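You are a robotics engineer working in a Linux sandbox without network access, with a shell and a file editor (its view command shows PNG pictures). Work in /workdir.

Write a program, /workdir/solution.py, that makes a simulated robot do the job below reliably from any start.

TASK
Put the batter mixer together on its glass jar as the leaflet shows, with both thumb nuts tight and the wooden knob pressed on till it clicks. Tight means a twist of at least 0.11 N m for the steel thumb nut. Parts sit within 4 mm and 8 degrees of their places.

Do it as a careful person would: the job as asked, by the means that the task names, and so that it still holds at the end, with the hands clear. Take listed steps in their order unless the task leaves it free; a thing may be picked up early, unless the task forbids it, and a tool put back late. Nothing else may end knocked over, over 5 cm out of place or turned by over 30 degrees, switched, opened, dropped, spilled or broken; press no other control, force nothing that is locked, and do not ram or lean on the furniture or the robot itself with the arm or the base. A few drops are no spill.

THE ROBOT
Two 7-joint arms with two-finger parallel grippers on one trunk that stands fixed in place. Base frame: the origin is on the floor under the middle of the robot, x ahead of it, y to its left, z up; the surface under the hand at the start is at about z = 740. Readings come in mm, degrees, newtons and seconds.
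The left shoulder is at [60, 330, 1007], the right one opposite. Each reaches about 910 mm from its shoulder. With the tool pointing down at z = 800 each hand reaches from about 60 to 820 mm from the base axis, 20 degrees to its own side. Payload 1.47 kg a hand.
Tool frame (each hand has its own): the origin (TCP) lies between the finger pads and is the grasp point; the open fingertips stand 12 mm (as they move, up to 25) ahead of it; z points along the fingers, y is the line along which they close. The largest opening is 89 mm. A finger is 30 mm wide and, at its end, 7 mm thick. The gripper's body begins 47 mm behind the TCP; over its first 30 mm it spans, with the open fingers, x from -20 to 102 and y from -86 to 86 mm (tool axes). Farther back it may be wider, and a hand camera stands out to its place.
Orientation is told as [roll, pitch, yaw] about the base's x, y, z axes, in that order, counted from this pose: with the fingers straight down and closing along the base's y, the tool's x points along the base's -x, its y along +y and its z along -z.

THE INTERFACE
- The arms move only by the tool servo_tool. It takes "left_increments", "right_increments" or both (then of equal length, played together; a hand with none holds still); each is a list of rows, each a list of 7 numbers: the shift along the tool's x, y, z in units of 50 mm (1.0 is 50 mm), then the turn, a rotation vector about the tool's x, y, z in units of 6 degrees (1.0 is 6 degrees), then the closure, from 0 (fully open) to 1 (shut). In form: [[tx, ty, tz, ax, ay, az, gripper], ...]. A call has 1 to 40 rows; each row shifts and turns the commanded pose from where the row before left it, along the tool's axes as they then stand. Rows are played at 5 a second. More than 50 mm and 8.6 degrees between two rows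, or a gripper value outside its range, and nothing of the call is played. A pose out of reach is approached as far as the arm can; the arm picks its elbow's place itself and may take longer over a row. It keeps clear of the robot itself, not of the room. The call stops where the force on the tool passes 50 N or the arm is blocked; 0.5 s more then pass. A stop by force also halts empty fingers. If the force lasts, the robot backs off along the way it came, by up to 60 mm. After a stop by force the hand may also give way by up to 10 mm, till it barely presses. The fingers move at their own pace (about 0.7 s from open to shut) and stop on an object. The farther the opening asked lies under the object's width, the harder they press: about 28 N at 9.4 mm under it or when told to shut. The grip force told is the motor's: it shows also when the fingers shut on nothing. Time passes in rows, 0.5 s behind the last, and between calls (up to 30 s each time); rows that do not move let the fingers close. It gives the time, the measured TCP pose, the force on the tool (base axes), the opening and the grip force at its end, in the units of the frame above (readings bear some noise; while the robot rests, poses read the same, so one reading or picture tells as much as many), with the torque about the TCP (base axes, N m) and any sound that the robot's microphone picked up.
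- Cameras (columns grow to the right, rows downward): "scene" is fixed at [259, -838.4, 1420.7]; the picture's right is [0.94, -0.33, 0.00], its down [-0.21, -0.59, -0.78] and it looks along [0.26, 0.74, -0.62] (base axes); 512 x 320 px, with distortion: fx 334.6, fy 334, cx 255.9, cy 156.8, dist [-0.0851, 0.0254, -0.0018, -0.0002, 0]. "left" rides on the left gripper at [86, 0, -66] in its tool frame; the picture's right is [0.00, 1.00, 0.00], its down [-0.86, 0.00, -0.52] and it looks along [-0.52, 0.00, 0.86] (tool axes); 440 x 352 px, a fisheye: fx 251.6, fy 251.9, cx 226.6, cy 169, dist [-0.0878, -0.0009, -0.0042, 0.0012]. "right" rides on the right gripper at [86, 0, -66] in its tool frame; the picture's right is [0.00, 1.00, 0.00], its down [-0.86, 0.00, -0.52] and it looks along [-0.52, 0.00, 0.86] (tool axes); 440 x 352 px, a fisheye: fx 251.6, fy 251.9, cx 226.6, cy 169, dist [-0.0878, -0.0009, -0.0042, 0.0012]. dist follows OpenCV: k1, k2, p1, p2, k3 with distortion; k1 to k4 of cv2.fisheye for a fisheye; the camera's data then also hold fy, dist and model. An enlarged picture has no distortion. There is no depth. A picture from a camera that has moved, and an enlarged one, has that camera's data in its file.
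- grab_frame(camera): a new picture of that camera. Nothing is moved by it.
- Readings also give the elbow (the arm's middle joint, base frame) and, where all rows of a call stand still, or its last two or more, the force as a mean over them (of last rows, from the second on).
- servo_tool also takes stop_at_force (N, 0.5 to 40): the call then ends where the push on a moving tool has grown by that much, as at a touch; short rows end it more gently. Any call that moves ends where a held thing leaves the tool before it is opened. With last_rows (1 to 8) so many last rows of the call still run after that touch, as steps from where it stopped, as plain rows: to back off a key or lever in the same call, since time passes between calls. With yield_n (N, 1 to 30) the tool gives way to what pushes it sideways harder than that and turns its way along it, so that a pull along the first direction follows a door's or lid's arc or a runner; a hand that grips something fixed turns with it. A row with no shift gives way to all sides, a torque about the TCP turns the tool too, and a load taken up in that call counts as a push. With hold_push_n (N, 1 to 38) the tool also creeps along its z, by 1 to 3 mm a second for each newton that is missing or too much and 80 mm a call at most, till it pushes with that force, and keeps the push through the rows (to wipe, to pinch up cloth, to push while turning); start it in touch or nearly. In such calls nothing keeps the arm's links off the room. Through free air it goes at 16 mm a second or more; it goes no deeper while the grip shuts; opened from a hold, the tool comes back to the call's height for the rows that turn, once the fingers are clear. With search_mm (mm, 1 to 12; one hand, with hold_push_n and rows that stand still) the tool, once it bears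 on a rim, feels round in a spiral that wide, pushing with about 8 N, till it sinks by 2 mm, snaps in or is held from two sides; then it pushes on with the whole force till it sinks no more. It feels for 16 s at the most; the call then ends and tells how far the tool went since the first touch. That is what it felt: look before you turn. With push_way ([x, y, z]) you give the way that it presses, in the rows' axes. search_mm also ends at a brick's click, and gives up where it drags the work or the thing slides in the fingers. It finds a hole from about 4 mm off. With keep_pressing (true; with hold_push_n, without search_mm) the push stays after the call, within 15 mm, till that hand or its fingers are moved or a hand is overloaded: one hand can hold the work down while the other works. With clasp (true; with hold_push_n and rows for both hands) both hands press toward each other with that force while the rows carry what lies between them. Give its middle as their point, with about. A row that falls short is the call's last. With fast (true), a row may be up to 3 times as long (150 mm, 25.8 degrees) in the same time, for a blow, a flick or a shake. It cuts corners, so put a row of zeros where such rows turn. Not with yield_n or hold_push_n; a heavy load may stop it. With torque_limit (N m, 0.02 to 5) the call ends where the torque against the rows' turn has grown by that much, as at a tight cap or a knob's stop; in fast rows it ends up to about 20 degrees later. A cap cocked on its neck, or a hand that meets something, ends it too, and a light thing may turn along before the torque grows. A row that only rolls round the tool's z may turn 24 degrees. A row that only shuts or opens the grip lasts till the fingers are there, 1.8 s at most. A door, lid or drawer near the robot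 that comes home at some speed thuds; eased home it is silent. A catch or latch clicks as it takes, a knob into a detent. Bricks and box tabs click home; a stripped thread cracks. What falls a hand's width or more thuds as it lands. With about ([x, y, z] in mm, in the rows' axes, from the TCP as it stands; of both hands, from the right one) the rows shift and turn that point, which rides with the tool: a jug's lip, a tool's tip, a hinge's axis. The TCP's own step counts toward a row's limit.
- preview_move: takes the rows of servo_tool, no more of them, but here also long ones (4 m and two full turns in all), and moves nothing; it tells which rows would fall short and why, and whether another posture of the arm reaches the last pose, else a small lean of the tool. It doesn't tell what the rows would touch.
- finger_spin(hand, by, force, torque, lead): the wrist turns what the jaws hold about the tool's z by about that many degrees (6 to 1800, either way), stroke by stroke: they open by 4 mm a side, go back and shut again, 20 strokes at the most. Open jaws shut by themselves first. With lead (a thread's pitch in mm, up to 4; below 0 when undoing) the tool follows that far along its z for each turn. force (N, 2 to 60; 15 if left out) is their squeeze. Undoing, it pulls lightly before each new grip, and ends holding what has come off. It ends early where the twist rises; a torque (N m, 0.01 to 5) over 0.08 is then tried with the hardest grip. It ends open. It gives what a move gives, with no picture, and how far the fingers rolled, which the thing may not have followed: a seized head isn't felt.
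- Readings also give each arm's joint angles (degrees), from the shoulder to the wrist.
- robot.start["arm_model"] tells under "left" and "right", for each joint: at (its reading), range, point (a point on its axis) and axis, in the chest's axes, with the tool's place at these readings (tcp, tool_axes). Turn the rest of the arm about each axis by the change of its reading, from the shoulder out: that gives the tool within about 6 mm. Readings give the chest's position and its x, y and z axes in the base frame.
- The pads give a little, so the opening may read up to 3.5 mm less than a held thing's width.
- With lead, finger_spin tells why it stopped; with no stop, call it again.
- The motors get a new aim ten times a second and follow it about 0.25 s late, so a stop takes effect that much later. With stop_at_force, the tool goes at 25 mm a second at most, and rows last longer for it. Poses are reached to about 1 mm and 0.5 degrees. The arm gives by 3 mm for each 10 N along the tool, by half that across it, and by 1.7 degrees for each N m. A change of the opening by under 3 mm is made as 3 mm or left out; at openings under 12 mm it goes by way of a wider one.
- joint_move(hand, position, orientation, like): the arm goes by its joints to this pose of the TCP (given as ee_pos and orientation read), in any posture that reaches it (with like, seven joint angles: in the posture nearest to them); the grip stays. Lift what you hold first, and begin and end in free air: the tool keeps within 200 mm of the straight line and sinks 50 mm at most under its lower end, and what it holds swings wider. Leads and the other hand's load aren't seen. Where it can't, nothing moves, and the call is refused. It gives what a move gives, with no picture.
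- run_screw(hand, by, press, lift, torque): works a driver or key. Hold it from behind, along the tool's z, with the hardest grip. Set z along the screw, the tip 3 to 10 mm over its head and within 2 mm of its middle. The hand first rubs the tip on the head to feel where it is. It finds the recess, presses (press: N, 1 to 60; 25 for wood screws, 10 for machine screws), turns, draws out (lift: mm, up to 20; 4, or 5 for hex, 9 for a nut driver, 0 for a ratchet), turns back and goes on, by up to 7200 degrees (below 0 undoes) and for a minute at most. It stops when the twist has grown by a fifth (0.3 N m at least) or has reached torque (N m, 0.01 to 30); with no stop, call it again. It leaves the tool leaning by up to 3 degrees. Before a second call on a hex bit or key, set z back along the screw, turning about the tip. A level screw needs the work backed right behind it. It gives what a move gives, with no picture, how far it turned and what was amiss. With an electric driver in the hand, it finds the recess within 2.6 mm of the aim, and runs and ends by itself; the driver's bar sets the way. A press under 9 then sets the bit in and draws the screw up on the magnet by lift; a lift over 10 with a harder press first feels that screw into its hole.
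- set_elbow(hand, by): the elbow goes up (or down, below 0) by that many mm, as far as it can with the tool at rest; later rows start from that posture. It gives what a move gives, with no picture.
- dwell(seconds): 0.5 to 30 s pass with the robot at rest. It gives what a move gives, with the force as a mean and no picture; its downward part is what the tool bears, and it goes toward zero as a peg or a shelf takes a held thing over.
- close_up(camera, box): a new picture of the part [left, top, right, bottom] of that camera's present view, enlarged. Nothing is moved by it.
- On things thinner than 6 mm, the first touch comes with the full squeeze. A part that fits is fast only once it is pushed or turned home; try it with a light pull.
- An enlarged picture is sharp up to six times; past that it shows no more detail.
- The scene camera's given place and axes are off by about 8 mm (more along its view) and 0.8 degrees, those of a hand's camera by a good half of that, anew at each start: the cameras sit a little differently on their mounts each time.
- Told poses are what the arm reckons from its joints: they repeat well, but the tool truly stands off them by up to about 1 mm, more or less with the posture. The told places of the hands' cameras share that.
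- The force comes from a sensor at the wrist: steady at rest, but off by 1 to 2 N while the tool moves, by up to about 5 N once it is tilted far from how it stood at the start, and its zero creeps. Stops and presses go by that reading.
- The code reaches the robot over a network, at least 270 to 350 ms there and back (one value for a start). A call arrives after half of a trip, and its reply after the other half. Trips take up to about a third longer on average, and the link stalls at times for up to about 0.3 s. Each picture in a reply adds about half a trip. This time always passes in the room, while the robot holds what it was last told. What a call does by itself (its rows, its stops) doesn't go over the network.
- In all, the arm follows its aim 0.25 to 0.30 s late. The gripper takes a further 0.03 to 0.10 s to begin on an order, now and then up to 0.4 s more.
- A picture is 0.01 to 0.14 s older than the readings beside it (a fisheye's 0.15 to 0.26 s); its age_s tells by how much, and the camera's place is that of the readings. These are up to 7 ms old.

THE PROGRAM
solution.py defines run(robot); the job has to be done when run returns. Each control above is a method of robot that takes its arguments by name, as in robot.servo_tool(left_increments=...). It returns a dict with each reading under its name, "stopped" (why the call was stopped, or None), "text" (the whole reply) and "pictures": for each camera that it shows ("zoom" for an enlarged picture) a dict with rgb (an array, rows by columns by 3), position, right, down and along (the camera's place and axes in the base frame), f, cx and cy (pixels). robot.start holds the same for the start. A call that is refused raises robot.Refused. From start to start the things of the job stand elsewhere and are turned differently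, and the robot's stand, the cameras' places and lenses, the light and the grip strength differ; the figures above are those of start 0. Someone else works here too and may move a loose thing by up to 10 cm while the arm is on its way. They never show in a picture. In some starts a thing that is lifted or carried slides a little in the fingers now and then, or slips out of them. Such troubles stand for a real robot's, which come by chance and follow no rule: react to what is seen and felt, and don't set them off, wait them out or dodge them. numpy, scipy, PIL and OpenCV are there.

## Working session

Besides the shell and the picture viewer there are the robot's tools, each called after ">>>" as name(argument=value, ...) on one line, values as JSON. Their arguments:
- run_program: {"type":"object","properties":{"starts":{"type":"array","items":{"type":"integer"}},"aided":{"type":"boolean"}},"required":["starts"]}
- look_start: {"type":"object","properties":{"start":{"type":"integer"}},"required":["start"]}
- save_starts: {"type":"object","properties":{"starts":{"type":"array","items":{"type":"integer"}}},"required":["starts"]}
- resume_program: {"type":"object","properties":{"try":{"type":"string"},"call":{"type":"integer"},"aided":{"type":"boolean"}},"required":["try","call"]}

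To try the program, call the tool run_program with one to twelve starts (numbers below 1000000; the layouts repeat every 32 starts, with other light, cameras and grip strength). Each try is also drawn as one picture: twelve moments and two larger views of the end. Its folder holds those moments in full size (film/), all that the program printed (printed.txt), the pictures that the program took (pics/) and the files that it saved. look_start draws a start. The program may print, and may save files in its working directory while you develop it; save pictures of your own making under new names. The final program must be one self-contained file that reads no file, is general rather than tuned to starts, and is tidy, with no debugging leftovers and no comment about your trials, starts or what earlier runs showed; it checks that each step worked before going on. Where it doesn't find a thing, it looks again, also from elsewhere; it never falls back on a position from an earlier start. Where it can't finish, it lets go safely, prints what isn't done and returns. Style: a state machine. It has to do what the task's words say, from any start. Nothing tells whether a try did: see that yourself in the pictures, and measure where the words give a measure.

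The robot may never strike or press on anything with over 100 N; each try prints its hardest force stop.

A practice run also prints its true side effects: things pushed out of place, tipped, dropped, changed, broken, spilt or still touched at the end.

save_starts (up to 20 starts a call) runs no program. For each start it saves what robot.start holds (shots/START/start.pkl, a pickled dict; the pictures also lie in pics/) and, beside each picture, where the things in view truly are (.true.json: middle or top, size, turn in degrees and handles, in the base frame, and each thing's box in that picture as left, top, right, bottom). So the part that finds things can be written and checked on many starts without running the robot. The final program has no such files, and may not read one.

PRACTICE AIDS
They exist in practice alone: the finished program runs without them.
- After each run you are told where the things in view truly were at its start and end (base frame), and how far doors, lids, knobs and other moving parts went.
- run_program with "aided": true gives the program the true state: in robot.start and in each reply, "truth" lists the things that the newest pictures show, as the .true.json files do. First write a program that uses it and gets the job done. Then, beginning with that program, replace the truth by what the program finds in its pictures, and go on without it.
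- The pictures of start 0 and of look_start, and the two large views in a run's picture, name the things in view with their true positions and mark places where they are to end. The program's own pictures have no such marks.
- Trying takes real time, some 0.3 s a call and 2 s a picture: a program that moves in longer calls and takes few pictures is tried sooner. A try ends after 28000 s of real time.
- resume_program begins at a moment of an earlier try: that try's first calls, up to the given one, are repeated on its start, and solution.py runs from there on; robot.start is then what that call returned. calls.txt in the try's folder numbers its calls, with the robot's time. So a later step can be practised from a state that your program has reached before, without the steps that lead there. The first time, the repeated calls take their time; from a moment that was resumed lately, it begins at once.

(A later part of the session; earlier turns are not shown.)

```bash
cd /workdir && ls && wc -l src/*.py
```

```text
build.sh
dev
pics
runs
shots
solution.py
src
start0
   10 src/00_head.py
   83 src/10_geometry.py
  106 src/20_shape.py
  147 src/25_parts.py
  275 src/30_vision.py
  160 src/35_survey.py
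   72 src/40_kin.py
   51 src/42_hand.py
  106 src/43_world.py
  248 src/45_arm.py
  138 src/60_grasp.py
  452 src/70_job.py
 1848 total
```

```bash
cd /workdir && cat src/00_head.py src/10_geometry.py src/20_shape.py src/25_parts.py
```

```text
import collections
import functools
import itertools

import cv2
import numpy as np
from scipy.spatial import cKDTree
from scipy.spatial.transform import Rotation


# ---------------------------------------------------------------- geometry

X, Y, Z = np.eye(3)


def unit(v):
    v = np.asarray(v, float)
    return v / (np.linalg.norm(v, axis=-1, keepdims=True) + 1e-12)


def norm(v):
    return float(np.linalg.norm(v))


def turn(axis, degrees):
    """Rotation matrix about an axis."""
    return cv2.Rodrigues(unit(axis) * np.radians(degrees))[0]


def rotvec(R):
    """Rotation vector of a matrix, in degrees."""
    return Rotation.from_matrix(R).as_rotvec(degrees=True)


def pose(p=(0, 0, 0), R=np.eye(3)):
    T = np.eye(4)
    T[:3, :3], T[:3, 3] = R, p
    return T


def inv(T):
    return pose(-T[:3, :3].T @ T[:3, 3], T[:3, :3].T)


def apply(T, points):
    return np.asarray(points, float) @ T[:3, :3].T + T[:3, 3]


def shifted(T, by):
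    return pose(T[:3, 3] + by, T[:3, :3])


def frame(z, x=X):
    """Rotation with this z axis and its x axis as near to x as can be."""
    z = unit(z)
    y = np.cross(z, x)
    y = unit(y if norm(y) > 1e-6 else np.cross(z, np.roll(x, 1)))
    return np.column_stack([np.cross(y, z), y, z])


def heading(degrees):
    return np.array([np.cos(np.radians(degrees)), np.sin(np.radians(degrees)), 0.0])


def bearing(v):
    return float(np.degrees(np.arctan2(v[1], v[0])))


def angle(a, b):
    return float(np.degrees(np.arccos(np.clip(unit(a) @ unit(b), -1, 1))))


def wrap(degrees, period=360.0):
    return (degrees + period / 2) % period - period / 2


def downward(side, lean=0.0):
    """Tool pointing down, its camera towards the bearing `side` and its fingers leaning that way."""
    return frame(-Z, heading(side)) @ turn(Y, lean)


def turn_between(A, B):
    """Degrees by which two poses are turned against each other."""
    return float(np.degrees(np.arccos(np.clip(((A[:3, :3] * B[:3, :3]).sum() - 1) / 2, -1, 1))))


def between(A, B, count):
    """Poses in equal steps along the straight way from A, ending with B."""
    shift, spin = B[:3, 3] - A[:3, 3], rotvec(A[:3, :3].T @ B[:3, :3])
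    return [pose(A[:3, 3] + share * shift, A[:3, :3] @ turn(spin, share * norm(spin)))
            for share in np.arange(1, count + 1) / count]


# ---------------------------------------------------------------- shapes

def ring(radius, z, at=(0, 0), n=40, phase=0.0):
    a = np.radians(phase) + np.arange(n) * 2 * np.pi / n
    return np.column_stack([at[0] + radius * np.cos(a), at[1] + radius * np.sin(a), np.full(n, float(z))])


def square(side, z, at=(0, 0)):
    return ring(side / 2 ** 0.5, z, at, 4, 45)


def slot(x0, x1, radius, z):
    """Outline of a bar along x with round ends."""
    a = np.radians(np.linspace(-90, 90, 13))
    end = np.column_stack([radius * np.cos(a), radius * np.sin(a), np.zeros(13)])
    return np.vstack([end + [x1, 0, z], -end + [x0, 0, z]])


def teeth(count, root, tip, root_width, tip_width, z, phase=0.0):
    foot = (root ** 2 - root_width ** 2 / 4) ** 0.5
    tooth = np.array([[foot, -root_width / 2, z], [tip, -tip_width / 2, z],
                      [tip, tip_width / 2, z], [foot, root_width / 2, z]])
    return np.vstack([tooth @ turn(Z, phase + 360 * i / count).T for i in range(count)])


class Shape:
    """A rigid thing as triangles, which hide, and points on the edges that a camera may see.

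    Each edge point has the edge's direction and the normals of the two faces that meet there.
    A sharp edge shows whenever one of them faces the camera, any other only as an outline.
    """

    def __init__(self, step):
        self.step = step
        self.triangles = np.zeros((0, 3, 3))
        self.edges = np.zeros((0, 4, 3))
        self.sharp = np.zeros(0, bool)

    def middle(self):
        return self.edges[:, 0].mean(0)

    def _edges(self, starts, ends, normals, others, sharp):
        for a, b, n, m, s in zip(starts, ends, normals, others, np.broadcast_to(sharp, len(starts))):
            count = max(1, round(norm(b - a) / self.step))
            rows = [[a + (b - a) * (i + 0.5) / count, unit(b - a), n, m] for i in range(count)]
            self.edges = np.concatenate([self.edges, rows])
            self.sharp = np.r_[self.sharp, [s] * count]

    def solid(self, rings, smooth=False, caps=(True, True)):
        """Add the body spanned by these rings; a cap that is False is buried in another body."""
        rings = np.array(rings)
        ahead = np.roll(rings, -1, axis=1)
        axis = unit(np.cross(rings[0], ahead[0]).sum(0))
        sides = unit(np.cross(ahead[:-1] - rings[:-1], rings[1:] - rings[:-1]))
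        faces = [np.broadcast_to(-axis, rings[0].shape), *sides, np.broadcast_to(axis, rings[0].shape)]
        for i in range(len(rings)):
            if (i > 0 or caps[0]) and (i < len(rings) - 1 or caps[1]):
                self._edges(rings[i], ahead[i], faces[i], faces[i + 1], (faces[i] * faces[i + 1]).sum(1) < 0.93)
        for i, side in enumerate(sides):
            self._edges(rings[i], rings[i + 1], side, np.roll(side, 1, axis=0), not smooth)
            self._faces(rings[i], ahead[i], ahead[i + 1])
            self._faces(rings[i], ahead[i + 1], rings[i + 1])
        self._faces(ahead[0], rings[0], rings[0].mean(0))
        self._faces(rings[-1], ahead[-1], rings[-1].mean(0))
        return self

    def _faces(self, *corners):
        self.triangles = np.concatenate([self.triangles, np.stack(np.broadcast_arrays(*corners), axis=1)])

    def round(self, profile, at=(0, 0), n=24, caps=(True, True)):
        """Add a turned body from (radius, z) pairs."""
        return self.solid([ring(r, z, at, n) for r, z in profile], True, caps)

    def wire(self, path, radius):
        for a, b in zip(path[:-1], path[1:]):
            T = pose(a, frame(b - a))
            self.solid([apply(T, ring(radius, z, n=8)) for z in (0, norm(b - a))], True, (False, False))
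        return self

    def hole(self, outline, normal=Z):
        """Add the mouth of a hole in a flat face."""
        normals = np.broadcast_to(normal, outline.shape)
        self._edges(outline, np.roll(outline, -1, axis=0), normals, normals, True)
        return self

    def outline(self, eye):
        """Indices of the edge points that face an eye, given in the shape's frame."""
        look = unit(eye - self.edges[:, 0])
        a, b = (look * self.edges[:, 2]).sum(1), (look * self.edges[:, 3]).sum(1)
        shown = np.where(self.sharp, np.maximum(a, b) > 0.02, a * b < 0)
        return np.flatnonzero(shown & (np.abs((look * self.edges[:, 1]).sum(1)) < 0.95))

    def hides(self, eye, points):
        """Which points, given in the shape's frame, lie behind it as seen from the eye."""
        a, b, c = (self.triangles - eye).transpose(1, 0, 2)
        normal = np.cross(b - a, c - a)
        depth = (normal * a).sum(1)
        front = depth < 0
        a, b, c, normal, depth = a[front], b[front], c[front], normal[front], depth[front]
        rays = points - eye
        inside = (rays @ np.cross(a, b).T <= 0) & (rays @ np.cross(b, c).T <= 0) & (rays @ np.cross(c, a).T <= 0)
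        short = rays - 0.6 * unit(rays)
        return (inside & (short @ normal.T < depth)).any(1)


# ---------------------------------------------------------------- the kit (mm)
# Each part has its origin in the middle of its underside and z along the way it goes on.
# The jar and the plate share their x and y: the bridge runs along x, the beaters stand at -y.

SHAFTS = ((-26, -16), (26, -16))
POSTS = ((-50, 9), (50, 9))
AXLE = (0, 9)
JAR_HEIGHT, SOCKET_TOP, SOCKET_FLOOR = 110, 24, 8
PLATE_TOP, SPACER_TOP, AXLE_TOP, STUD_TOP = 6, 19, 28, 40
BRIDGE_THICK, NUT_THICK, GEAR_THICK = 8, 14, 12
HUB_TOP, RED_TOP = 38, 54
CRANK_ARM, CRANK_THICK, CRANK_PIN_TOP = 23, 14, 30
BEATER_LENGTH = 126
BRASS_TEETH, BRASS_PHASE, RED_TEETH, RED_PHASE = 14, 7.7, 28, 3.8
BOARD_THICK, BOARD_HALF = 12, np.array([170, 430])
LEAFLET_WIDTH, LEAFLET_HEIGHT, LEAFLET_LEAN = 420, 297, 27


def jar_shape():
    shape = Shape(2.5)
    for at in SHAFTS:
        shape.round([(8, 6), (8, SOCKET_TOP)], at, caps=(False, True)).hole(ring(5.2, SOCKET_TOP, at, 20))
    for radius, z in ((60.9, JAR_HEIGHT), (55.8, JAR_HEIGHT), (61.7, 7.5)):
        shape.hole(ring(radius, z, n=64))
    return shape


def beater_shape():
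    shape = Shape(2).round([(1, 0), (2.9, 2), (2.9, 18)], n=12, caps=(True, False))
    shape.round([(4.4, 18), (4.4, 107.2)], n=12)
    shape.solid([square(5.9, 107.2), square(5.9, 121.3), square(2.4, BEATER_LENGTH)], caps=(False, True))
    loop = np.array([[3.8, 0, 21.5], [14, 0, 23.6], [18.6, 0, 27], [20.1, 0, 31.7], [20.1, 0, 59.2], [3.8, 0, 80]])
    for quarter in range(4):
        shape.wire(loop @ turn(Z, 90 * quarter).T, 1.35)
    return shape


def plate_shape():
    shape = Shape(2.5).solid([ring(63, 0), ring(63, PLATE_TOP)], True)
    for at in SHAFTS:
        shape.hole(ring(4.8, PLATE_TOP, at, 20))
    for at in POSTS:
        shape.round([(7, PLATE_TOP), (7, SPACER_TOP)], at, 20, (False, True))
        shape.round([(3, SPACER_TOP), (3, STUD_TOP - 1.5), (2, STUD_TOP)], at, 12, (False, True))
    return shape.round([(5, PLATE_TOP), (5, AXLE_TOP - 1.5), (3.5, AXLE_TOP)], AXLE, 16, (False, True))


def brass_shape():
    shape = Shape(1.2).solid([teeth(BRASS_TEETH, 10.5, 12.7, 2.7, 1.2, z, BRASS_PHASE) for z in (0, GEAR_THICK)], True)
    return shape.hole(square(6.8, GEAR_THICK)).hole(square(6.8, 0), -Z)


def red_shape():
    shape = Shape(1.8).solid([teeth(RED_TEETH, 22.6, 24.7, 3.1, 1.3, z, RED_PHASE) for z in (0, GEAR_THICK)], True)
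    shape.round([(9, GEAR_THICK), (9, HUB_TOP - 1.2), (8, HUB_TOP)], n=32, caps=(False, True))
    return shape.solid([square(10, HUB_TOP), square(10, RED_TOP - 3), square(7, RED_TOP)], caps=(False, True))


def bridge_shape():
    shape = Shape(2).solid([slot(-48.8, 48.8, 14, z) for z in (0, BRIDGE_THICK)], True)
    for x, _ in POSTS:
        shape.hole(ring(3.55, BRIDGE_THICK, (x, 0), 16))
    return shape.hole(ring(9.6, BRIDGE_THICK, n=32))


def nut_shape():
    shape = Shape(1.2).solid([ring(13.5, z, n=12) for z in (4, NUT_THICK)]).round([(7, 0), (7, 4)], caps=(True, False))
    return shape.hole(ring(3.83, NUT_THICK, n=12)).hole(ring(3.83, 0, n=12), -Z)


def crank_shape():
    shape = Shape(1.5).solid([slot(-23.9, 23.9, 11, z) for z in (0, CRANK_THICK)], True)
    shape.hole(square(10.25, CRANK_THICK, (-CRANK_ARM, 0)))
    return shape.round([(3, CRANK_THICK), (3, CRANK_PIN_TOP - 1.2), (2, CRANK_PIN_TOP)], (CRANK_ARM, 0), 16, (False, True))


def knob_shape():
    return Shape(1.5).round([(9, 0), (9, 17), (12.5, 21), (12.5, 31), (8, 36)], n=32)


def stand_shape():
    return Shape(1.5).round([(12, 0), (12, 16)], n=32).hole(ring(4.6, 16, n=16))


def rails_shape():
    """The two rails on which the bridge is laid out, in the bridge's frame."""
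    shape = Shape(2)
    for x in (-28, 28):
        shape.solid([square(1, z) * [5, 36, 1] + [x, 0, 0] for z in (-8, 0)])
    return shape


def drum(radius):
    """A gear's wheel without its teeth."""
    return Shape(1.5).round([(radius, 0), (radius, GEAR_THICK)], n=32)


def attitudes(tilts, bearings, spins=(0,)):
    """Rotations that tip z by each tilt towards each of so many bearings, after each spin about z."""
    return [turn(Z, 360 * i / bearings) @ turn(Y, tilt) @ turn(Z, spin)
            for tilt in tilts for i in range(bearings if tilt % 180 else 1) for spin in spins]


class Kind:
    """What is known of one kind of part.

    core: height of its middle on its own axis. lies: the ways in which it is looked for.
    plain: its shape as seen from afar. phases, spins: turns about its axis for a first and a last fit.
    bulk: points that its edges leave out.
    """

    def __init__(self, name, shape, colour, core, lies, plain=None, phases=(0,), spins=(0,), bulk=()):
        self.name, self.shape, self.colour, self.lies = name, shape, colour, lies
        self.plain, self.phases, self.spins = plain or shape, phases, spins
        self.core = np.array([0.0, 0.0, core])
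        points = np.vstack([shape.edges[:, 0], *bulk])
        self.cloud = points[np.unique(np.round(points / 2.5), axis=0, return_index=True)[1]]
        self.radius = float(np.linalg.norm(self.cloud - self.core, axis=1).max())


@functools.cache
def kit():
    level = attitudes([0], 1, range(0, 360, 6))
    any_side = attitudes([0, 180], 1) + attitudes([20, 160], 8) + attitudes([40, 60, 80, 100, 120, 140], 18)
    one_side = attitudes([0], 1) + attitudes([20], 8) + attitudes([40, 60, 85], 18)
    brass_pitch, red_pitch = 360 / BRASS_TEETH, 360 / RED_TEETH
    kinds = [
        Kind("jar", jar_shape(), "green", 12, level, bulk=[ring(61, z, n=64) for z in range(15, JAR_HEIGHT, 8)]),
        Kind("plate", plate_shape(), "grey", 6, level,
             bulk=[ring(r, PLATE_TOP, n=r) for r in range(8, 60, 8)] + [ring(55, -5.5)]),
        Kind("red gear", red_shape(), "red", 9, one_side, drum(23.7).round([(9, GEAR_THICK), (9, HUB_TOP)]),
             np.arange(3) * red_pitch / 3, np.arange(7) * red_pitch),
        Kind("bridge", bridge_shape(), "green", 4, level[:30]),
        Kind("crank", crank_shape(), "green", 9,
             [turn(Z, yaw) @ turn(Y, tilt) for yaw in range(0, 360, 10) for tilt in (0, 22, -22)]),
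        Kind("brass gear", brass_shape(), "yellow", 6, one_side, drum(12),
             np.arange(4) * brass_pitch / 4, np.arange(7) * brass_pitch),
        Kind("beater", beater_shape(), "grey", 63, attitudes([92, 106], 72, (0, 45)), spins=range(0, 90, 15)),
        Kind("thumb nut", nut_shape(), "grey", 8, any_side, spins=range(0, 30, 6)),
        Kind("stand", stand_shape(), "wood", 12, level[:1]),
        Kind("knob", knob_shape(), "wood", 20,
             attitudes([0, 180], 1) + attitudes([25], 8) + attitudes([50, 80, 110], 24)),
        Kind("rails", rails_shape(), None, -4, ()),
    ]
    return {kind.name: kind for kind in kinds}
```

```bash
cd /workdir && cat src/30_vision.py src/35_survey.py
```

```text
# ---------------------------------------------------------------- vision

def camera_pose(picture):
    R = np.column_stack([picture["right"], picture["down"], picture["along"]])
    return pose(picture["position"], frame(R[:, 2], R[:, 0]))


def lens_project(lens, q):
    """Pixels of points, given in the camera's frame, through a picture's lens."""
    x, y = q[..., 0] / q[..., 2], q[..., 1] / q[..., 2]
    if lens.get("model") == "fisheye":
        r = np.hypot(x, y) + 1e-9
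        t = np.arctan(r)
        scale = t * (1 + sum(k * t ** (2 * i + 2) for i, k in enumerate(lens["dist"]))) / r
        x, y = x * scale, y * scale
    return np.stack([lens["cx"] + lens["f"] * x, lens["cy"] + lens.get("fy", lens["f"]) * y], axis=-1)


def sample(image, pixels):
    pixels = np.asarray(pixels, np.float32)
    return cv2.remap(image, pixels[..., 0], pixels[..., 1], cv2.INTER_LINEAR, borderMode=cv2.BORDER_REPLICATE)


def tones(rgb):
    """Brightness, red against green and yellow against blue, on a scale that shadows only shift."""
    log = np.log(cv2.GaussianBlur(rgb.astype(np.float32), (0, 0), 0.9) + 20)
    return log @ np.float32([[0.33, 0.9, 0.5], [0.33, -0.9, 0.5], [0.33, 0, -1]])


def slopes(tone):
    dx, dy = cv2.Sobel(tone, cv2.CV_32F, 1, 0, scale=0.125), cv2.Sobel(tone, cv2.CV_32F, 0, 1, scale=0.125)
    return dx, dy, float(np.median(np.sqrt((dx ** 2 + dy ** 2).sum(2))))


def edge_maps(tone, spread):
    """For each of eight directions, from 0 to 1, whether an edge lies across it within `spread` pixels."""
    dx, dy, grain = slopes(tone)
    total = (dx ** 2 + dy ** 2).sum(2) + 1e-12
    disc = cv2.getStructuringElement(cv2.MORPH_ELLIPSE, (2 * spread + 1,) * 2)
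    maps = []
    for a in np.arange(8, dtype=np.float32) * np.float32(np.pi / 8):
        across = ((dx * np.cos(a) + dy * np.sin(a)) ** 2).sum(2)
        strength = across / (across + min(0.008 + 2.5 * grain, 0.035) ** 2) * (across / total) ** 3
        maps.append(cv2.GaussianBlur(cv2.dilate(strength, disc), (0, 0), 0.4 + 0.5 * spread))
    return np.array(maps)


def stencil(pixels, normals, count):
    """(direction, row, column) of some edge points, picked so that no one direction outweighs the rest."""
    ways = np.round(np.arctan2(normals[:, 1], normals[:, 0]) / (np.pi / 8)).astype(int) % 8
    share = np.cumsum(np.bincount(ways, minlength=8)[ways] ** -0.5)
    picked = np.searchsorted(share, (np.arange(count) + 0.5) / count * share[-1])
    return np.column_stack([ways[picked], np.round(pixels[picked, ::-1]).astype(int)])


def slide(maps, points, height, width):
    """Mean of the maps under a stencil, for each shift of it over a window."""
    total = np.zeros((height, width), np.uint16)
    for layer, row, column in points:
        total += maps[layer, row:row + height, column:column + width]
    return total / np.float32(255 * len(points))


class View:
    """An enlarged picture with the place of its camera, and the things that are in the way."""

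    def __init__(self, picture, name, told, correction, screens=()):
        self.name, self.rgb = name, picture["rgb"]
        self.lens = {key: picture[key] for key in ("f", "cx", "cy")}
        self.told, self.screens = told, list(screens)
        self.camera = self.told @ correction
        self.tone = tones(self.rgb)
        self.dx, self.dy, self.grain = slopes(self.tone)

    @property
    def eye(self):
        return self.camera[:3, 3]

    def project(self, points):
        return lens_project(self.lens, apply(inv(self.camera), points))

    def ray(self, pixel):
        pixel = np.asarray(pixel, float)
        flat = (pixel - [self.lens["cx"], self.lens["cy"]]) / self.lens["f"]
        return unit(np.concatenate([flat, np.ones(flat.shape[:-1] + (1,))], axis=-1) @ self.camera[:3, :3].T)

    def on_level(self, pixel, z):
        ray = self.ray(pixel)
        return self.eye + ray * (z - self.eye[2]) / ray[..., 2:]

    def scale(self, point):
        """Pixels per millimetre at a point."""
        return self.lens["f"] / apply(inv(self.camera), point)[2]

    def inside(self, pixels, margin=3):
        return ((pixels > margin) & (pixels < np.array(self.rgb.shape[1::-1]) - 1 - margin)).all(-1)

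    def visible(self, shape, T):
        """Edge points of a shape at T that this view shows: places, pixels and normals in the picture."""
        eye = apply(inv(T), self.eye)
        edges = shape.edges[shape.outline(eye)]
        edges = edges[~shape.hides(eye, edges[:, 0])]
        points = apply(T, edges[:, 0])
        keep = self.inside(self.project(points))
        for screen, at in self.screens:
            if screen is not shape or norm(at[:3, 3] - T[:3, 3]) > 20:
                keep &= ~screen.hides(apply(inv(at), self.eye), apply(inv(at), points))
        points, along = points[keep], edges[keep, 1] @ T[:3, :3].T
        pixels = self.project(points)
        tangents = unit(self.project(points + 0.1 * along) - pixels)
        return points, pixels, tangents[:, ::-1] * [1, -1]

    def edge_profile(self, pixels, normals, reach):
        """Strength of the picture's edges across each normal, at whole pixels from -reach to reach."""
        steps = np.arange(-reach, reach + 1)[None, :, None]
        at = pixels[:, None] + steps * normals[:, None]
        side = normals[:, None, ::-1] * [1.2, -1.2]
        dx = (sample(self.dx, at - side) + sample(self.dx, at + side)) / 2
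        dy = (sample(self.dy, at - side) + sample(self.dy, at + side)) / 2
        nx, ny = normals[:, 0, None, None], normals[:, 1, None, None]
        across, along = ((dx * nx + dy * ny) ** 2).sum(2), ((dy * nx - dx * ny) ** 2).sum(2)
        return np.sqrt(across) * (across / (across + along + 1e-12)) ** 2

    def match(self, pixels, normals, reach):
        """Offset along each normal to the likeliest edge within reach, and the trust in it."""
        steps = int(np.ceil(reach)) + 2
        profile = self.edge_profile(pixels, normals, steps)
        left, middle, right = profile[:, :-2], profile[:, 1:-1], profile[:, 2:]
        offsets = np.arange(1 - steps, steps) + 0.5 * (right - left) / np.maximum(2 * middle - left - right, 1e-9)
        trust = middle ** 2 / (middle ** 2 + (0.008 + 2.5 * self.grain) ** 2) * (middle > left) * (middle >= right)
        best = (trust * np.sqrt(middle) * np.exp(-(np.minimum(np.abs(offsets), 99) / reach) ** 2)).argmax(1)
        rows = np.arange(len(best))
        return np.clip(offsets[rows, best], -steps, steps), trust[rows, best]


def twist(step, about):
    """Small motion from (shift, turn in radians) about a point."""
    R = cv2.Rodrigues(np.array(step[3:], float))[0]
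    return pose(about + step[:3] - R @ about, R)


def edge_terms(view, shape, T, reach):
    """Misfit in mm of the visible edge points, their weights, the points and the misfit's direction."""
    points, pixels, normals = view.visible(shape, T)
    if len(points) < 4:
        return np.zeros(0), np.zeros(0), np.zeros((0, 3)), np.zeros((0, 3))
    scale = view.scale(T[:3, 3])
    reach = max(reach * scale, 1.6)
    offsets, trust = view.match(pixels, normals, reach)
    local = apply(inv(view.camera), points)
    slope = np.column_stack([normals, -(normals * local[:, :2]).sum(1) / local[:, 2]])
    slope = slope * (view.lens["f"] / local[:, 2:] / scale) @ view.camera[:3, :3].T
    return offsets / scale, trust / (1 + (offsets / (0.5 * reach)) ** 2) ** 2, points, slope


def agreement(views, shape, T):
    """Share of the visible edge points that lie on an edge of the pictures."""
    hits = []
    for view in views:
        _, pixels, normals = view.visible(shape, T)
        if len(pixels):
            offsets, trust = view.match(pixels, normals, 2.5)
            hits.append(trust * np.exp(-(offsets / max(1.2, 0.25 * view.scale(T[:3, 3]))) ** 2))
    hits = np.concatenate(hits or [[]])
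    return float(hits.sum() / (len(hits) + 10))


class Prior:
    """What is known of a pose T beforehand: six spreads, in mm and degrees, along and about the axes of `about`."""

    def __init__(self, T, spread, about=None):
        self.T, self.spread, self.about = T, np.array(spread, float), T if about is None else about

    def terms(self, T):
        """Firmness of the prior, and the motion about its point that would bring T onto it."""
        axes, point, move = np.kron(np.eye(2), self.about[:3, :3]), self.about[:3, 3], self.T @ inv(T)
        firm = axes @ np.diag(np.r_[self.spread[:3], np.radians(self.spread[3:])] ** -2.0) @ axes.T
        return firm, np.r_[apply(move, point) - point, np.radians(rotvec(move[:3, :3]))]


def refine(views, shape, T, reaches=(2, 1.4, 1, 0.7, 0.5, 0.4), prior=None):
    """Pose at which a shape lies on the edges of the views."""
    for reach in reaches:
        pivot = apply(T, shape.middle) if prior is None else prior.about[:3, 3]
        H, g = np.diag([0.3] * 3 + [60.0] * 3) / reach ** 2, np.zeros(6)
        for view in views:
            misfit, weight, points, slope = edge_terms(view, shape, T, reach)
            J = np.hstack([slope, np.cross(points - pivot, slope)])
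            weight = weight * 0.3 / max(0.15, reach / 2) ** 2
            H, g = H + J.T @ (J * weight[:, None]), g + J.T @ (weight * misfit)
        if prior is not None:
            firm, off = prior.terms(T)
            H, g = H + firm, g + firm @ off
        T = twist(np.linalg.solve(H, g), pivot) @ T
    return T


def sweep(views, shape, core, rotations, centre, span, keep):
    """The best few of the poses with these rotations whose core lies within span (x, y, z) of centre."""
    pitch = max(0.7, float(np.prod(span) / 700) ** (1 / 3))
    grid = np.array(list(itertools.product(*[np.arange(-(s // pitch), s // pitch + 1) * pitch for s in span])))
    sheets = []
    for view in views:
        zoom = min(1.0, 1.5 / pitch / view.scale(centre))
        tone = cv2.resize(view.tone, None, fx=zoom, fy=zoom, interpolation=cv2.INTER_AREA)
        moves = np.round((view.project(centre + grid) - view.project(centre)) * zoom).astype(int)
        pad = int(np.abs(moves).max()) + 1
        maps = np.pad(edge_maps(tone, 1), ((0, 0), (pad, pad + 1), (pad, pad + 1)), constant_values=0.1)
        sheets.append((view, zoom, pad, (maps * 255).astype(np.uint8), moves + pad))
    found = []
    for R in rotations:
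        T, score = pose(centre - R @ core, R), np.zeros(len(grid))
        for view, zoom, pad, maps, moves in sheets:
            _, pixels, normals = view.visible(shape, T)
            if len(pixels) > 10:
                fit = slide(maps, stencil((pixels + 0.5) * zoom - 0.5, normals, 80), 2 * pad + 1, 2 * pad + 1)
                score += fit[moves[:, 1], moves[:, 0]]
        found.append((score.max(), shifted(T, grid[score.argmax()])))
    return [T for _, T in sorted(found, key=lambda f: -f[0])[:keep]]


def best_fit(views, shape, starts, **options):
    """(agreement, pose) of the best of the fits from several starts."""
    fits = [refine(views, shape, T, **options) for T in starts]
    return max(((agreement(views, shape, T), T) for T in fits), key=lambda fit: fit[0])


def best_spin(views, kind, T):
    """Fit from a pose that is right but for the turn about the part's axis."""
    turned = [T @ pose(R=turn(Z, spin)) for spin in kind.spins]
    turned.sort(key=lambda S: -agreement(views, kind.shape, S))
    return best_fit(views, kind.shape, turned[:4], reaches=(0.8, 0.6, 0.5, 0.4, 0.3))


def track(views, kind, prior, reach=2.0, turns=(np.eye(3),)):
    """(agreement, pose) of a part that is within `reach` of where it is expected, after one of some turns."""
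    starts = [prior.T @ pose(R=R) for R in turns]
    return best_fit(views, kind.shape, starts, reaches=np.geomspace(reach, 0.35, 7), prior=prior)


def recognise(views, kind, centre, span=(14, 14, 16), rotations=None):
    """(agreement, pose) of a part that lies anyhow near a place."""
    rotations = [R @ turn(Z, phase) for R in (kind.lies if rotations is None else rotations) for phase in kind.phases]
    starts = sweep(views, kind.shape, kind.core, rotations, centre, span, 8)
    fits = [best_fit(views, kind.shape, [T], reaches=(3, 2, 2, 1.5, 1, 1, 0.7)) for T in starts]
    fits.sort(key=lambda fit: -fit[0])
    return max((best_spin(views, kind, T) for _, T in fits[:2]), key=lambda fit: fit[0])


def calibrate(views, kind, seen):
    """The camera's true place on its mount, as a correction, from many views of one thing at rest.

    seen: the pose that the thing seems to have in each view.
    """
    shape, T, correction = kind.shape, seen[0], inv(views[0].told) @ views[0].camera
    size = 12 + 3 * len(views)
    firm = np.r_[[1e-3] * 3, [1] * 3, [4.0 ** -2] * 3, [0.008 ** -2] * 3, [0.25 ** -2] * (size - 12)]
    strays = np.array([apply(T, kind.core) - apply(S, kind.core) for S in seen])
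    for reach in (2, 2, 1.5, 1, 0.7, 0.5, 0.5, 0.4):
        H = np.diag(firm)
        g = -firm * np.r_[np.zeros(6), correction[:3, 3], np.radians(rotvec(correction[:3, :3])), strays.ravel()]
        for i, view in enumerate(views):
            view.camera = shifted(view.told @ correction, strays[i])
            misfit, weight, points, slope = edge_terms(view, shape, T, reach)
            R, J = view.camera[:3, :3], np.zeros((len(misfit), size))
            J[:, :12] = np.hstack([slope, np.cross(points - T[:3, 3], slope), -slope @ R, -np.cross(points - view.eye, slope) @ R])
            J[:, 12 + 3 * i:15 + 3 * i] = -slope
            weight = weight * 0.3 / max(0.15, reach / 2) ** 2
            H, g = H + J.T @ (J * weight[:, None]), g + J.T @ (weight * misfit)
        step = np.linalg.solve(H, g)
        T, correction = twist(step[:6], T[:3, 3]) @ T, correction @ twist(step[6:12], np.zeros(3))
        strays += step[12:].reshape(-1, 3)
    return correction, T, float(np.abs(strays).max())


# ---------------------------------------------------------------- the table from above

MAP_CORNER, MAP_SIZE, MAP_PAD = np.array([110.0, -660.0]), (800, 1320), 80
TILE_HALF = 160


def ramp(value, low, high):
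    return np.clip((value - low) / (high - low), 0, 1)


def colour_evidence(colour, tone, wood):
    """From 0 to 1, how well each pixel has that colour, judged against the wood's."""
    red, yellow = tone[..., 1] - wood[1], tone[..., 2] - wood[2]
    not_green = ramp(red, -0.45, -0.3)
    if colour == "red":
        return ramp(red - 0.3 * np.maximum(yellow, 0), 0.12, 0.35)
    if colour == "green":
        return ramp(-red, 0.25, 0.45)
    if colour == "yellow":
        return ramp(yellow - 1.2 * red, 0.12, 0.4) * not_green
    if colour == "grey":
        return ramp(-yellow, 0.06, 0.22) * not_green * ramp(-red, -0.1, 0)
    return ramp(yellow, -0.25, -0.1) * ramp(-np.abs(red), -0.25, -0.15) * ramp(-yellow, -0.6, -0.4)


def map_xy():
    """The xy of the map's cells. It has a cell a millimetre, rows along x."""
    return np.moveaxis(np.mgrid[:MAP_SIZE[0], :MAP_SIZE[1]], 0, -1) + MAP_CORNER


def footprint(points, margin):
    """The map's cells that lie under some points, or within a margin of them."""
    hull = cv2.convexHull(np.round(points[:, :2] - MAP_CORNER).astype(np.int32)[:, ::-1].copy())
    cells = cv2.fillConvexPoly(np.zeros(MAP_SIZE, np.uint8), hull, 1)
    return cv2.polylines(cells, [hull], True, 1, 2 * margin) > 0


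@functools.cache
def top_stencils(kind):
    """For each way that a part may lie: its edge points from above, points inside it and points round it."""
    stencils = []
    for R in kind.lies:
        shape, T = kind.plain, pose(-R @ kind.core, R)
        eye = apply(inv(T), [0.01, 0.02, 400])
        edges = shape.edges[shape.outline(eye)]
        edges = edges[~shape.hides(eye, edges[:, 0])]
        points, along = apply(T, edges[:, 0]), edges[:, 1] @ R.T
        low = np.abs(points[:, 2]) < 24
        parts = [stencil(points[low][:, [1, 0]] + MAP_PAD, along[low][:, :2] * [1, -1], 60)]
        body = np.zeros((2 * MAP_PAD, 2 * MAP_PAD), np.uint8)
        for corners in np.round(apply(T, shape.triangles)[..., [1, 0]] + MAP_PAD).astype(np.int32):
            cv2.fillConvexPoly(body, corners, 1)
        depth, away = cv2.distanceTransform(body, cv2.DIST_L2, 3), cv2.distanceTransform(1 - body, cv2.DIST_L2, 3)
        for layer, cells, count in ((8, depth > 2, 20), (9, (away > 7) & (away < 9), 10)):
            cells = np.argwhere(cells)
            cells = cells[np.linspace(0, len(cells) - 1, count).astype(int)]
            parts.append(np.column_stack([np.full(count, layer), cells]))
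        stencils.append(parts)
    return stencils


class Survey:
    """Pictures of the table, each of the tile round an (x, y), and where in them things seem to lie."""

    def __init__(self, views, table):
        self.views, self.table = views, table
        self.level = table + 22
        self.wood = {name: np.median([np.median(view.tone[::8, ::8], axis=(0, 1))
                                      for view in views.values() if view.name == name], axis=0)
                     for name in {view.name for view in views.values()}}

    def flats(self, z):
        """For each tile: its view, its slice of the map, its tones at that height and which of them it shows."""
        for tile, view in self.views.items():
            low = np.maximum(np.array(tile) - TILE_HALF - MAP_CORNER, 0).astype(int)
            high = np.minimum(np.array(tile) + TILE_HALF - MAP_CORNER, MAP_SIZE).astype(int)
            part = np.s_[low[0]:high[0], low[1]:high[1]]
            xy = np.moveaxis(np.mgrid[part], 0, -1) + MAP_CORNER
            pixels = view.project(np.dstack([xy, np.full(xy.shape[:2], z)]))
            yield view, part, sample(view.tone, pixels), view.inside(pixels, 1)

    def colour_map(self, colour, z):
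        evidence = np.zeros(MAP_SIZE, np.float32)
        for view, part, tone, seen in self.flats(z):
            evidence[part] = np.maximum(evidence[part], colour_evidence(colour, tone, self.wood[view.name]) * seen)
        return evidence

    def edge_map(self, z, spread):
        edges = np.zeros((8, *MAP_SIZE), np.float32)
        for _, part, tone, seen in self.flats(z):
            edges[(slice(None), *part)] = np.maximum(edges[(slice(None), *part)], edge_maps(tone, spread) * seen)
        return edges

    def edges(self):
        return self.edge_map(self.level, 1)

    def spots(self, kind, allowed):
        """The places where a kind of part may lie, as (score, xy, rotation), the likeliest first."""
        colour = self.colour_map(kind.colour, self.level)
        maps = np.concatenate([self.edges, [cv2.dilate(colour, np.ones((3, 3))), 1 - colour * (kind.colour != "wood")]])
        maps = np.pad((maps * 255).astype(np.uint8), ((0, 0), (MAP_PAD, MAP_PAD), (MAP_PAD, MAP_PAD)))
        left, top, width, height = cv2.boundingRect(allowed.astype(np.uint8))
        best, which = np.zeros((height, width), np.float32), np.zeros((height, width), int)
        for i, parts in enumerate(top_stencils(kind)):
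            edge, inside, around = (slide(maps[:, top:, left:], points, height, width) for points in parts)
            score = edge * (0.3 + 0.7 * inside) * (0.6 + 0.4 * around)
            which[score > best] = i
            best = np.maximum(best, score)
        best *= allowed[top:top + height, left:left + width]
        while best.max() > 0:
            row, column = np.unravel_index(best.argmax(), best.shape)
            yield float(best[row, column]), MAP_CORNER + [top + row, left + column], kind.lies[which[row, column]]
            cv2.circle(best, (int(column), int(row)), int(max(20, 0.55 * kind.radius)), 0, -1)

    def board(self, jar):
        """Pose of the top of the board on which the jar stands."""
        top = self.table + BOARD_THICK
        shape, reach = Shape(8).hole(square(2, 0) * [*BOARD_HALF, 1]), 140
        pad = int(norm(BOARD_HALF)) + reach
        maps = np.pad((self.edge_map(top, 3) * 255).astype(np.uint8), ((0, 0), (pad, pad), (pad, pad)))
        found = []
        for yaw in np.arange(-15, 15.1, 0.5):
            R = turn(Z, yaw)
            cells = (shape.edges[:, 0] @ R.T)[:, :2] + jar[:2] - MAP_CORNER + pad - reach
            points = stencil(cells[:, ::-1], (shape.edges[:, 1] @ R.T)[:, :2] * [1, -1], 250)
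            score = cv2.GaussianBlur(slide(maps, points, 2 * reach, 2 * reach), (0, 0), 2)
            shift = np.array(np.unravel_index(score.argmax(), score.shape)) - reach
            found.append((score.max(), pose([*(jar[:2] + shift), top], R)))
        T = max(found, key=lambda f: f[0])[1]
        return refine(list(self.views.values()), shape, T, (4, 3, 2, 1.5), Prior(T, [5, 5, 0.1, 0.01, 0.01, 1]))

    def leaflet(self, board):
        """Pose of the leaflet behind the board, from the middle of its lower edge with x up the sheet, or None."""
        paper = (self.colour_map("grey", self.table) > 0.5).astype(np.uint8)
        paper = cv2.morphologyEx(paper, cv2.MORPH_OPEN, np.ones((13, 13)))
        local = (map_xy() - board[:2, 3]) @ board[:2, :2]
        paper[(local[..., 0] < BOARD_HALF[0] - 20) | (np.abs(local[..., 1]) > BOARD_HALF[1])] = 0
        count, labels, stats, _ = cv2.connectedComponentsWithStats(paper)
        wide = [i for i in range(1, count) if stats[i, cv2.CC_STAT_WIDTH] > 150]
        if not wide:
            return None
        hull = cv2.convexHull(np.argwhere(np.isin(labels, wide)).astype(np.int32))
        hull = cv2.approxPolyDP(hull, 5, True)[:, 0] + MAP_CORNER
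        sides = [(a, b) for a, b in zip(hull, np.roll(hull, -1, axis=0)) if abs(b[1] - a[1]) > 150]
        if not sides:
            return None
        a, b = sorted(min(sides, key=lambda side: side[0][0] + side[1][0]), key=lambda end: end[1])
        T = pose([*(a + b) / 2, self.table], turn(Z, bearing(b - a) - 90) @ turn(Y, LEAFLET_LEAN - 90))
        grid = np.array([[[up, along, 0] for up in range(5, 80, 5)] for along in range(-450, 451)])
        white = np.zeros(grid.shape[:2])
        for view in self.views.values():
            pixels = view.project(apply(T, grid))
            evidence = colour_evidence("grey", sample(view.tone, pixels), self.wood[view.name])
            white = np.maximum(white, evidence * view.inside(pixels))
        T = T @ pose([0, np.convolve(white.mean(1), np.ones(LEAFLET_WIDTH), "same").argmax() - 450, 0])
        shape = Shape(6).hole((square(1, 0) + [0.5, 0, 0]) * [LEAFLET_HEIGHT, LEAFLET_WIDTH, 1])
        return refine(list(self.views.values()), shape, T, (10, 8, 6, 4, 3, 2), Prior(T, [3, 20, 6, 2, 0.3, 1]))
```

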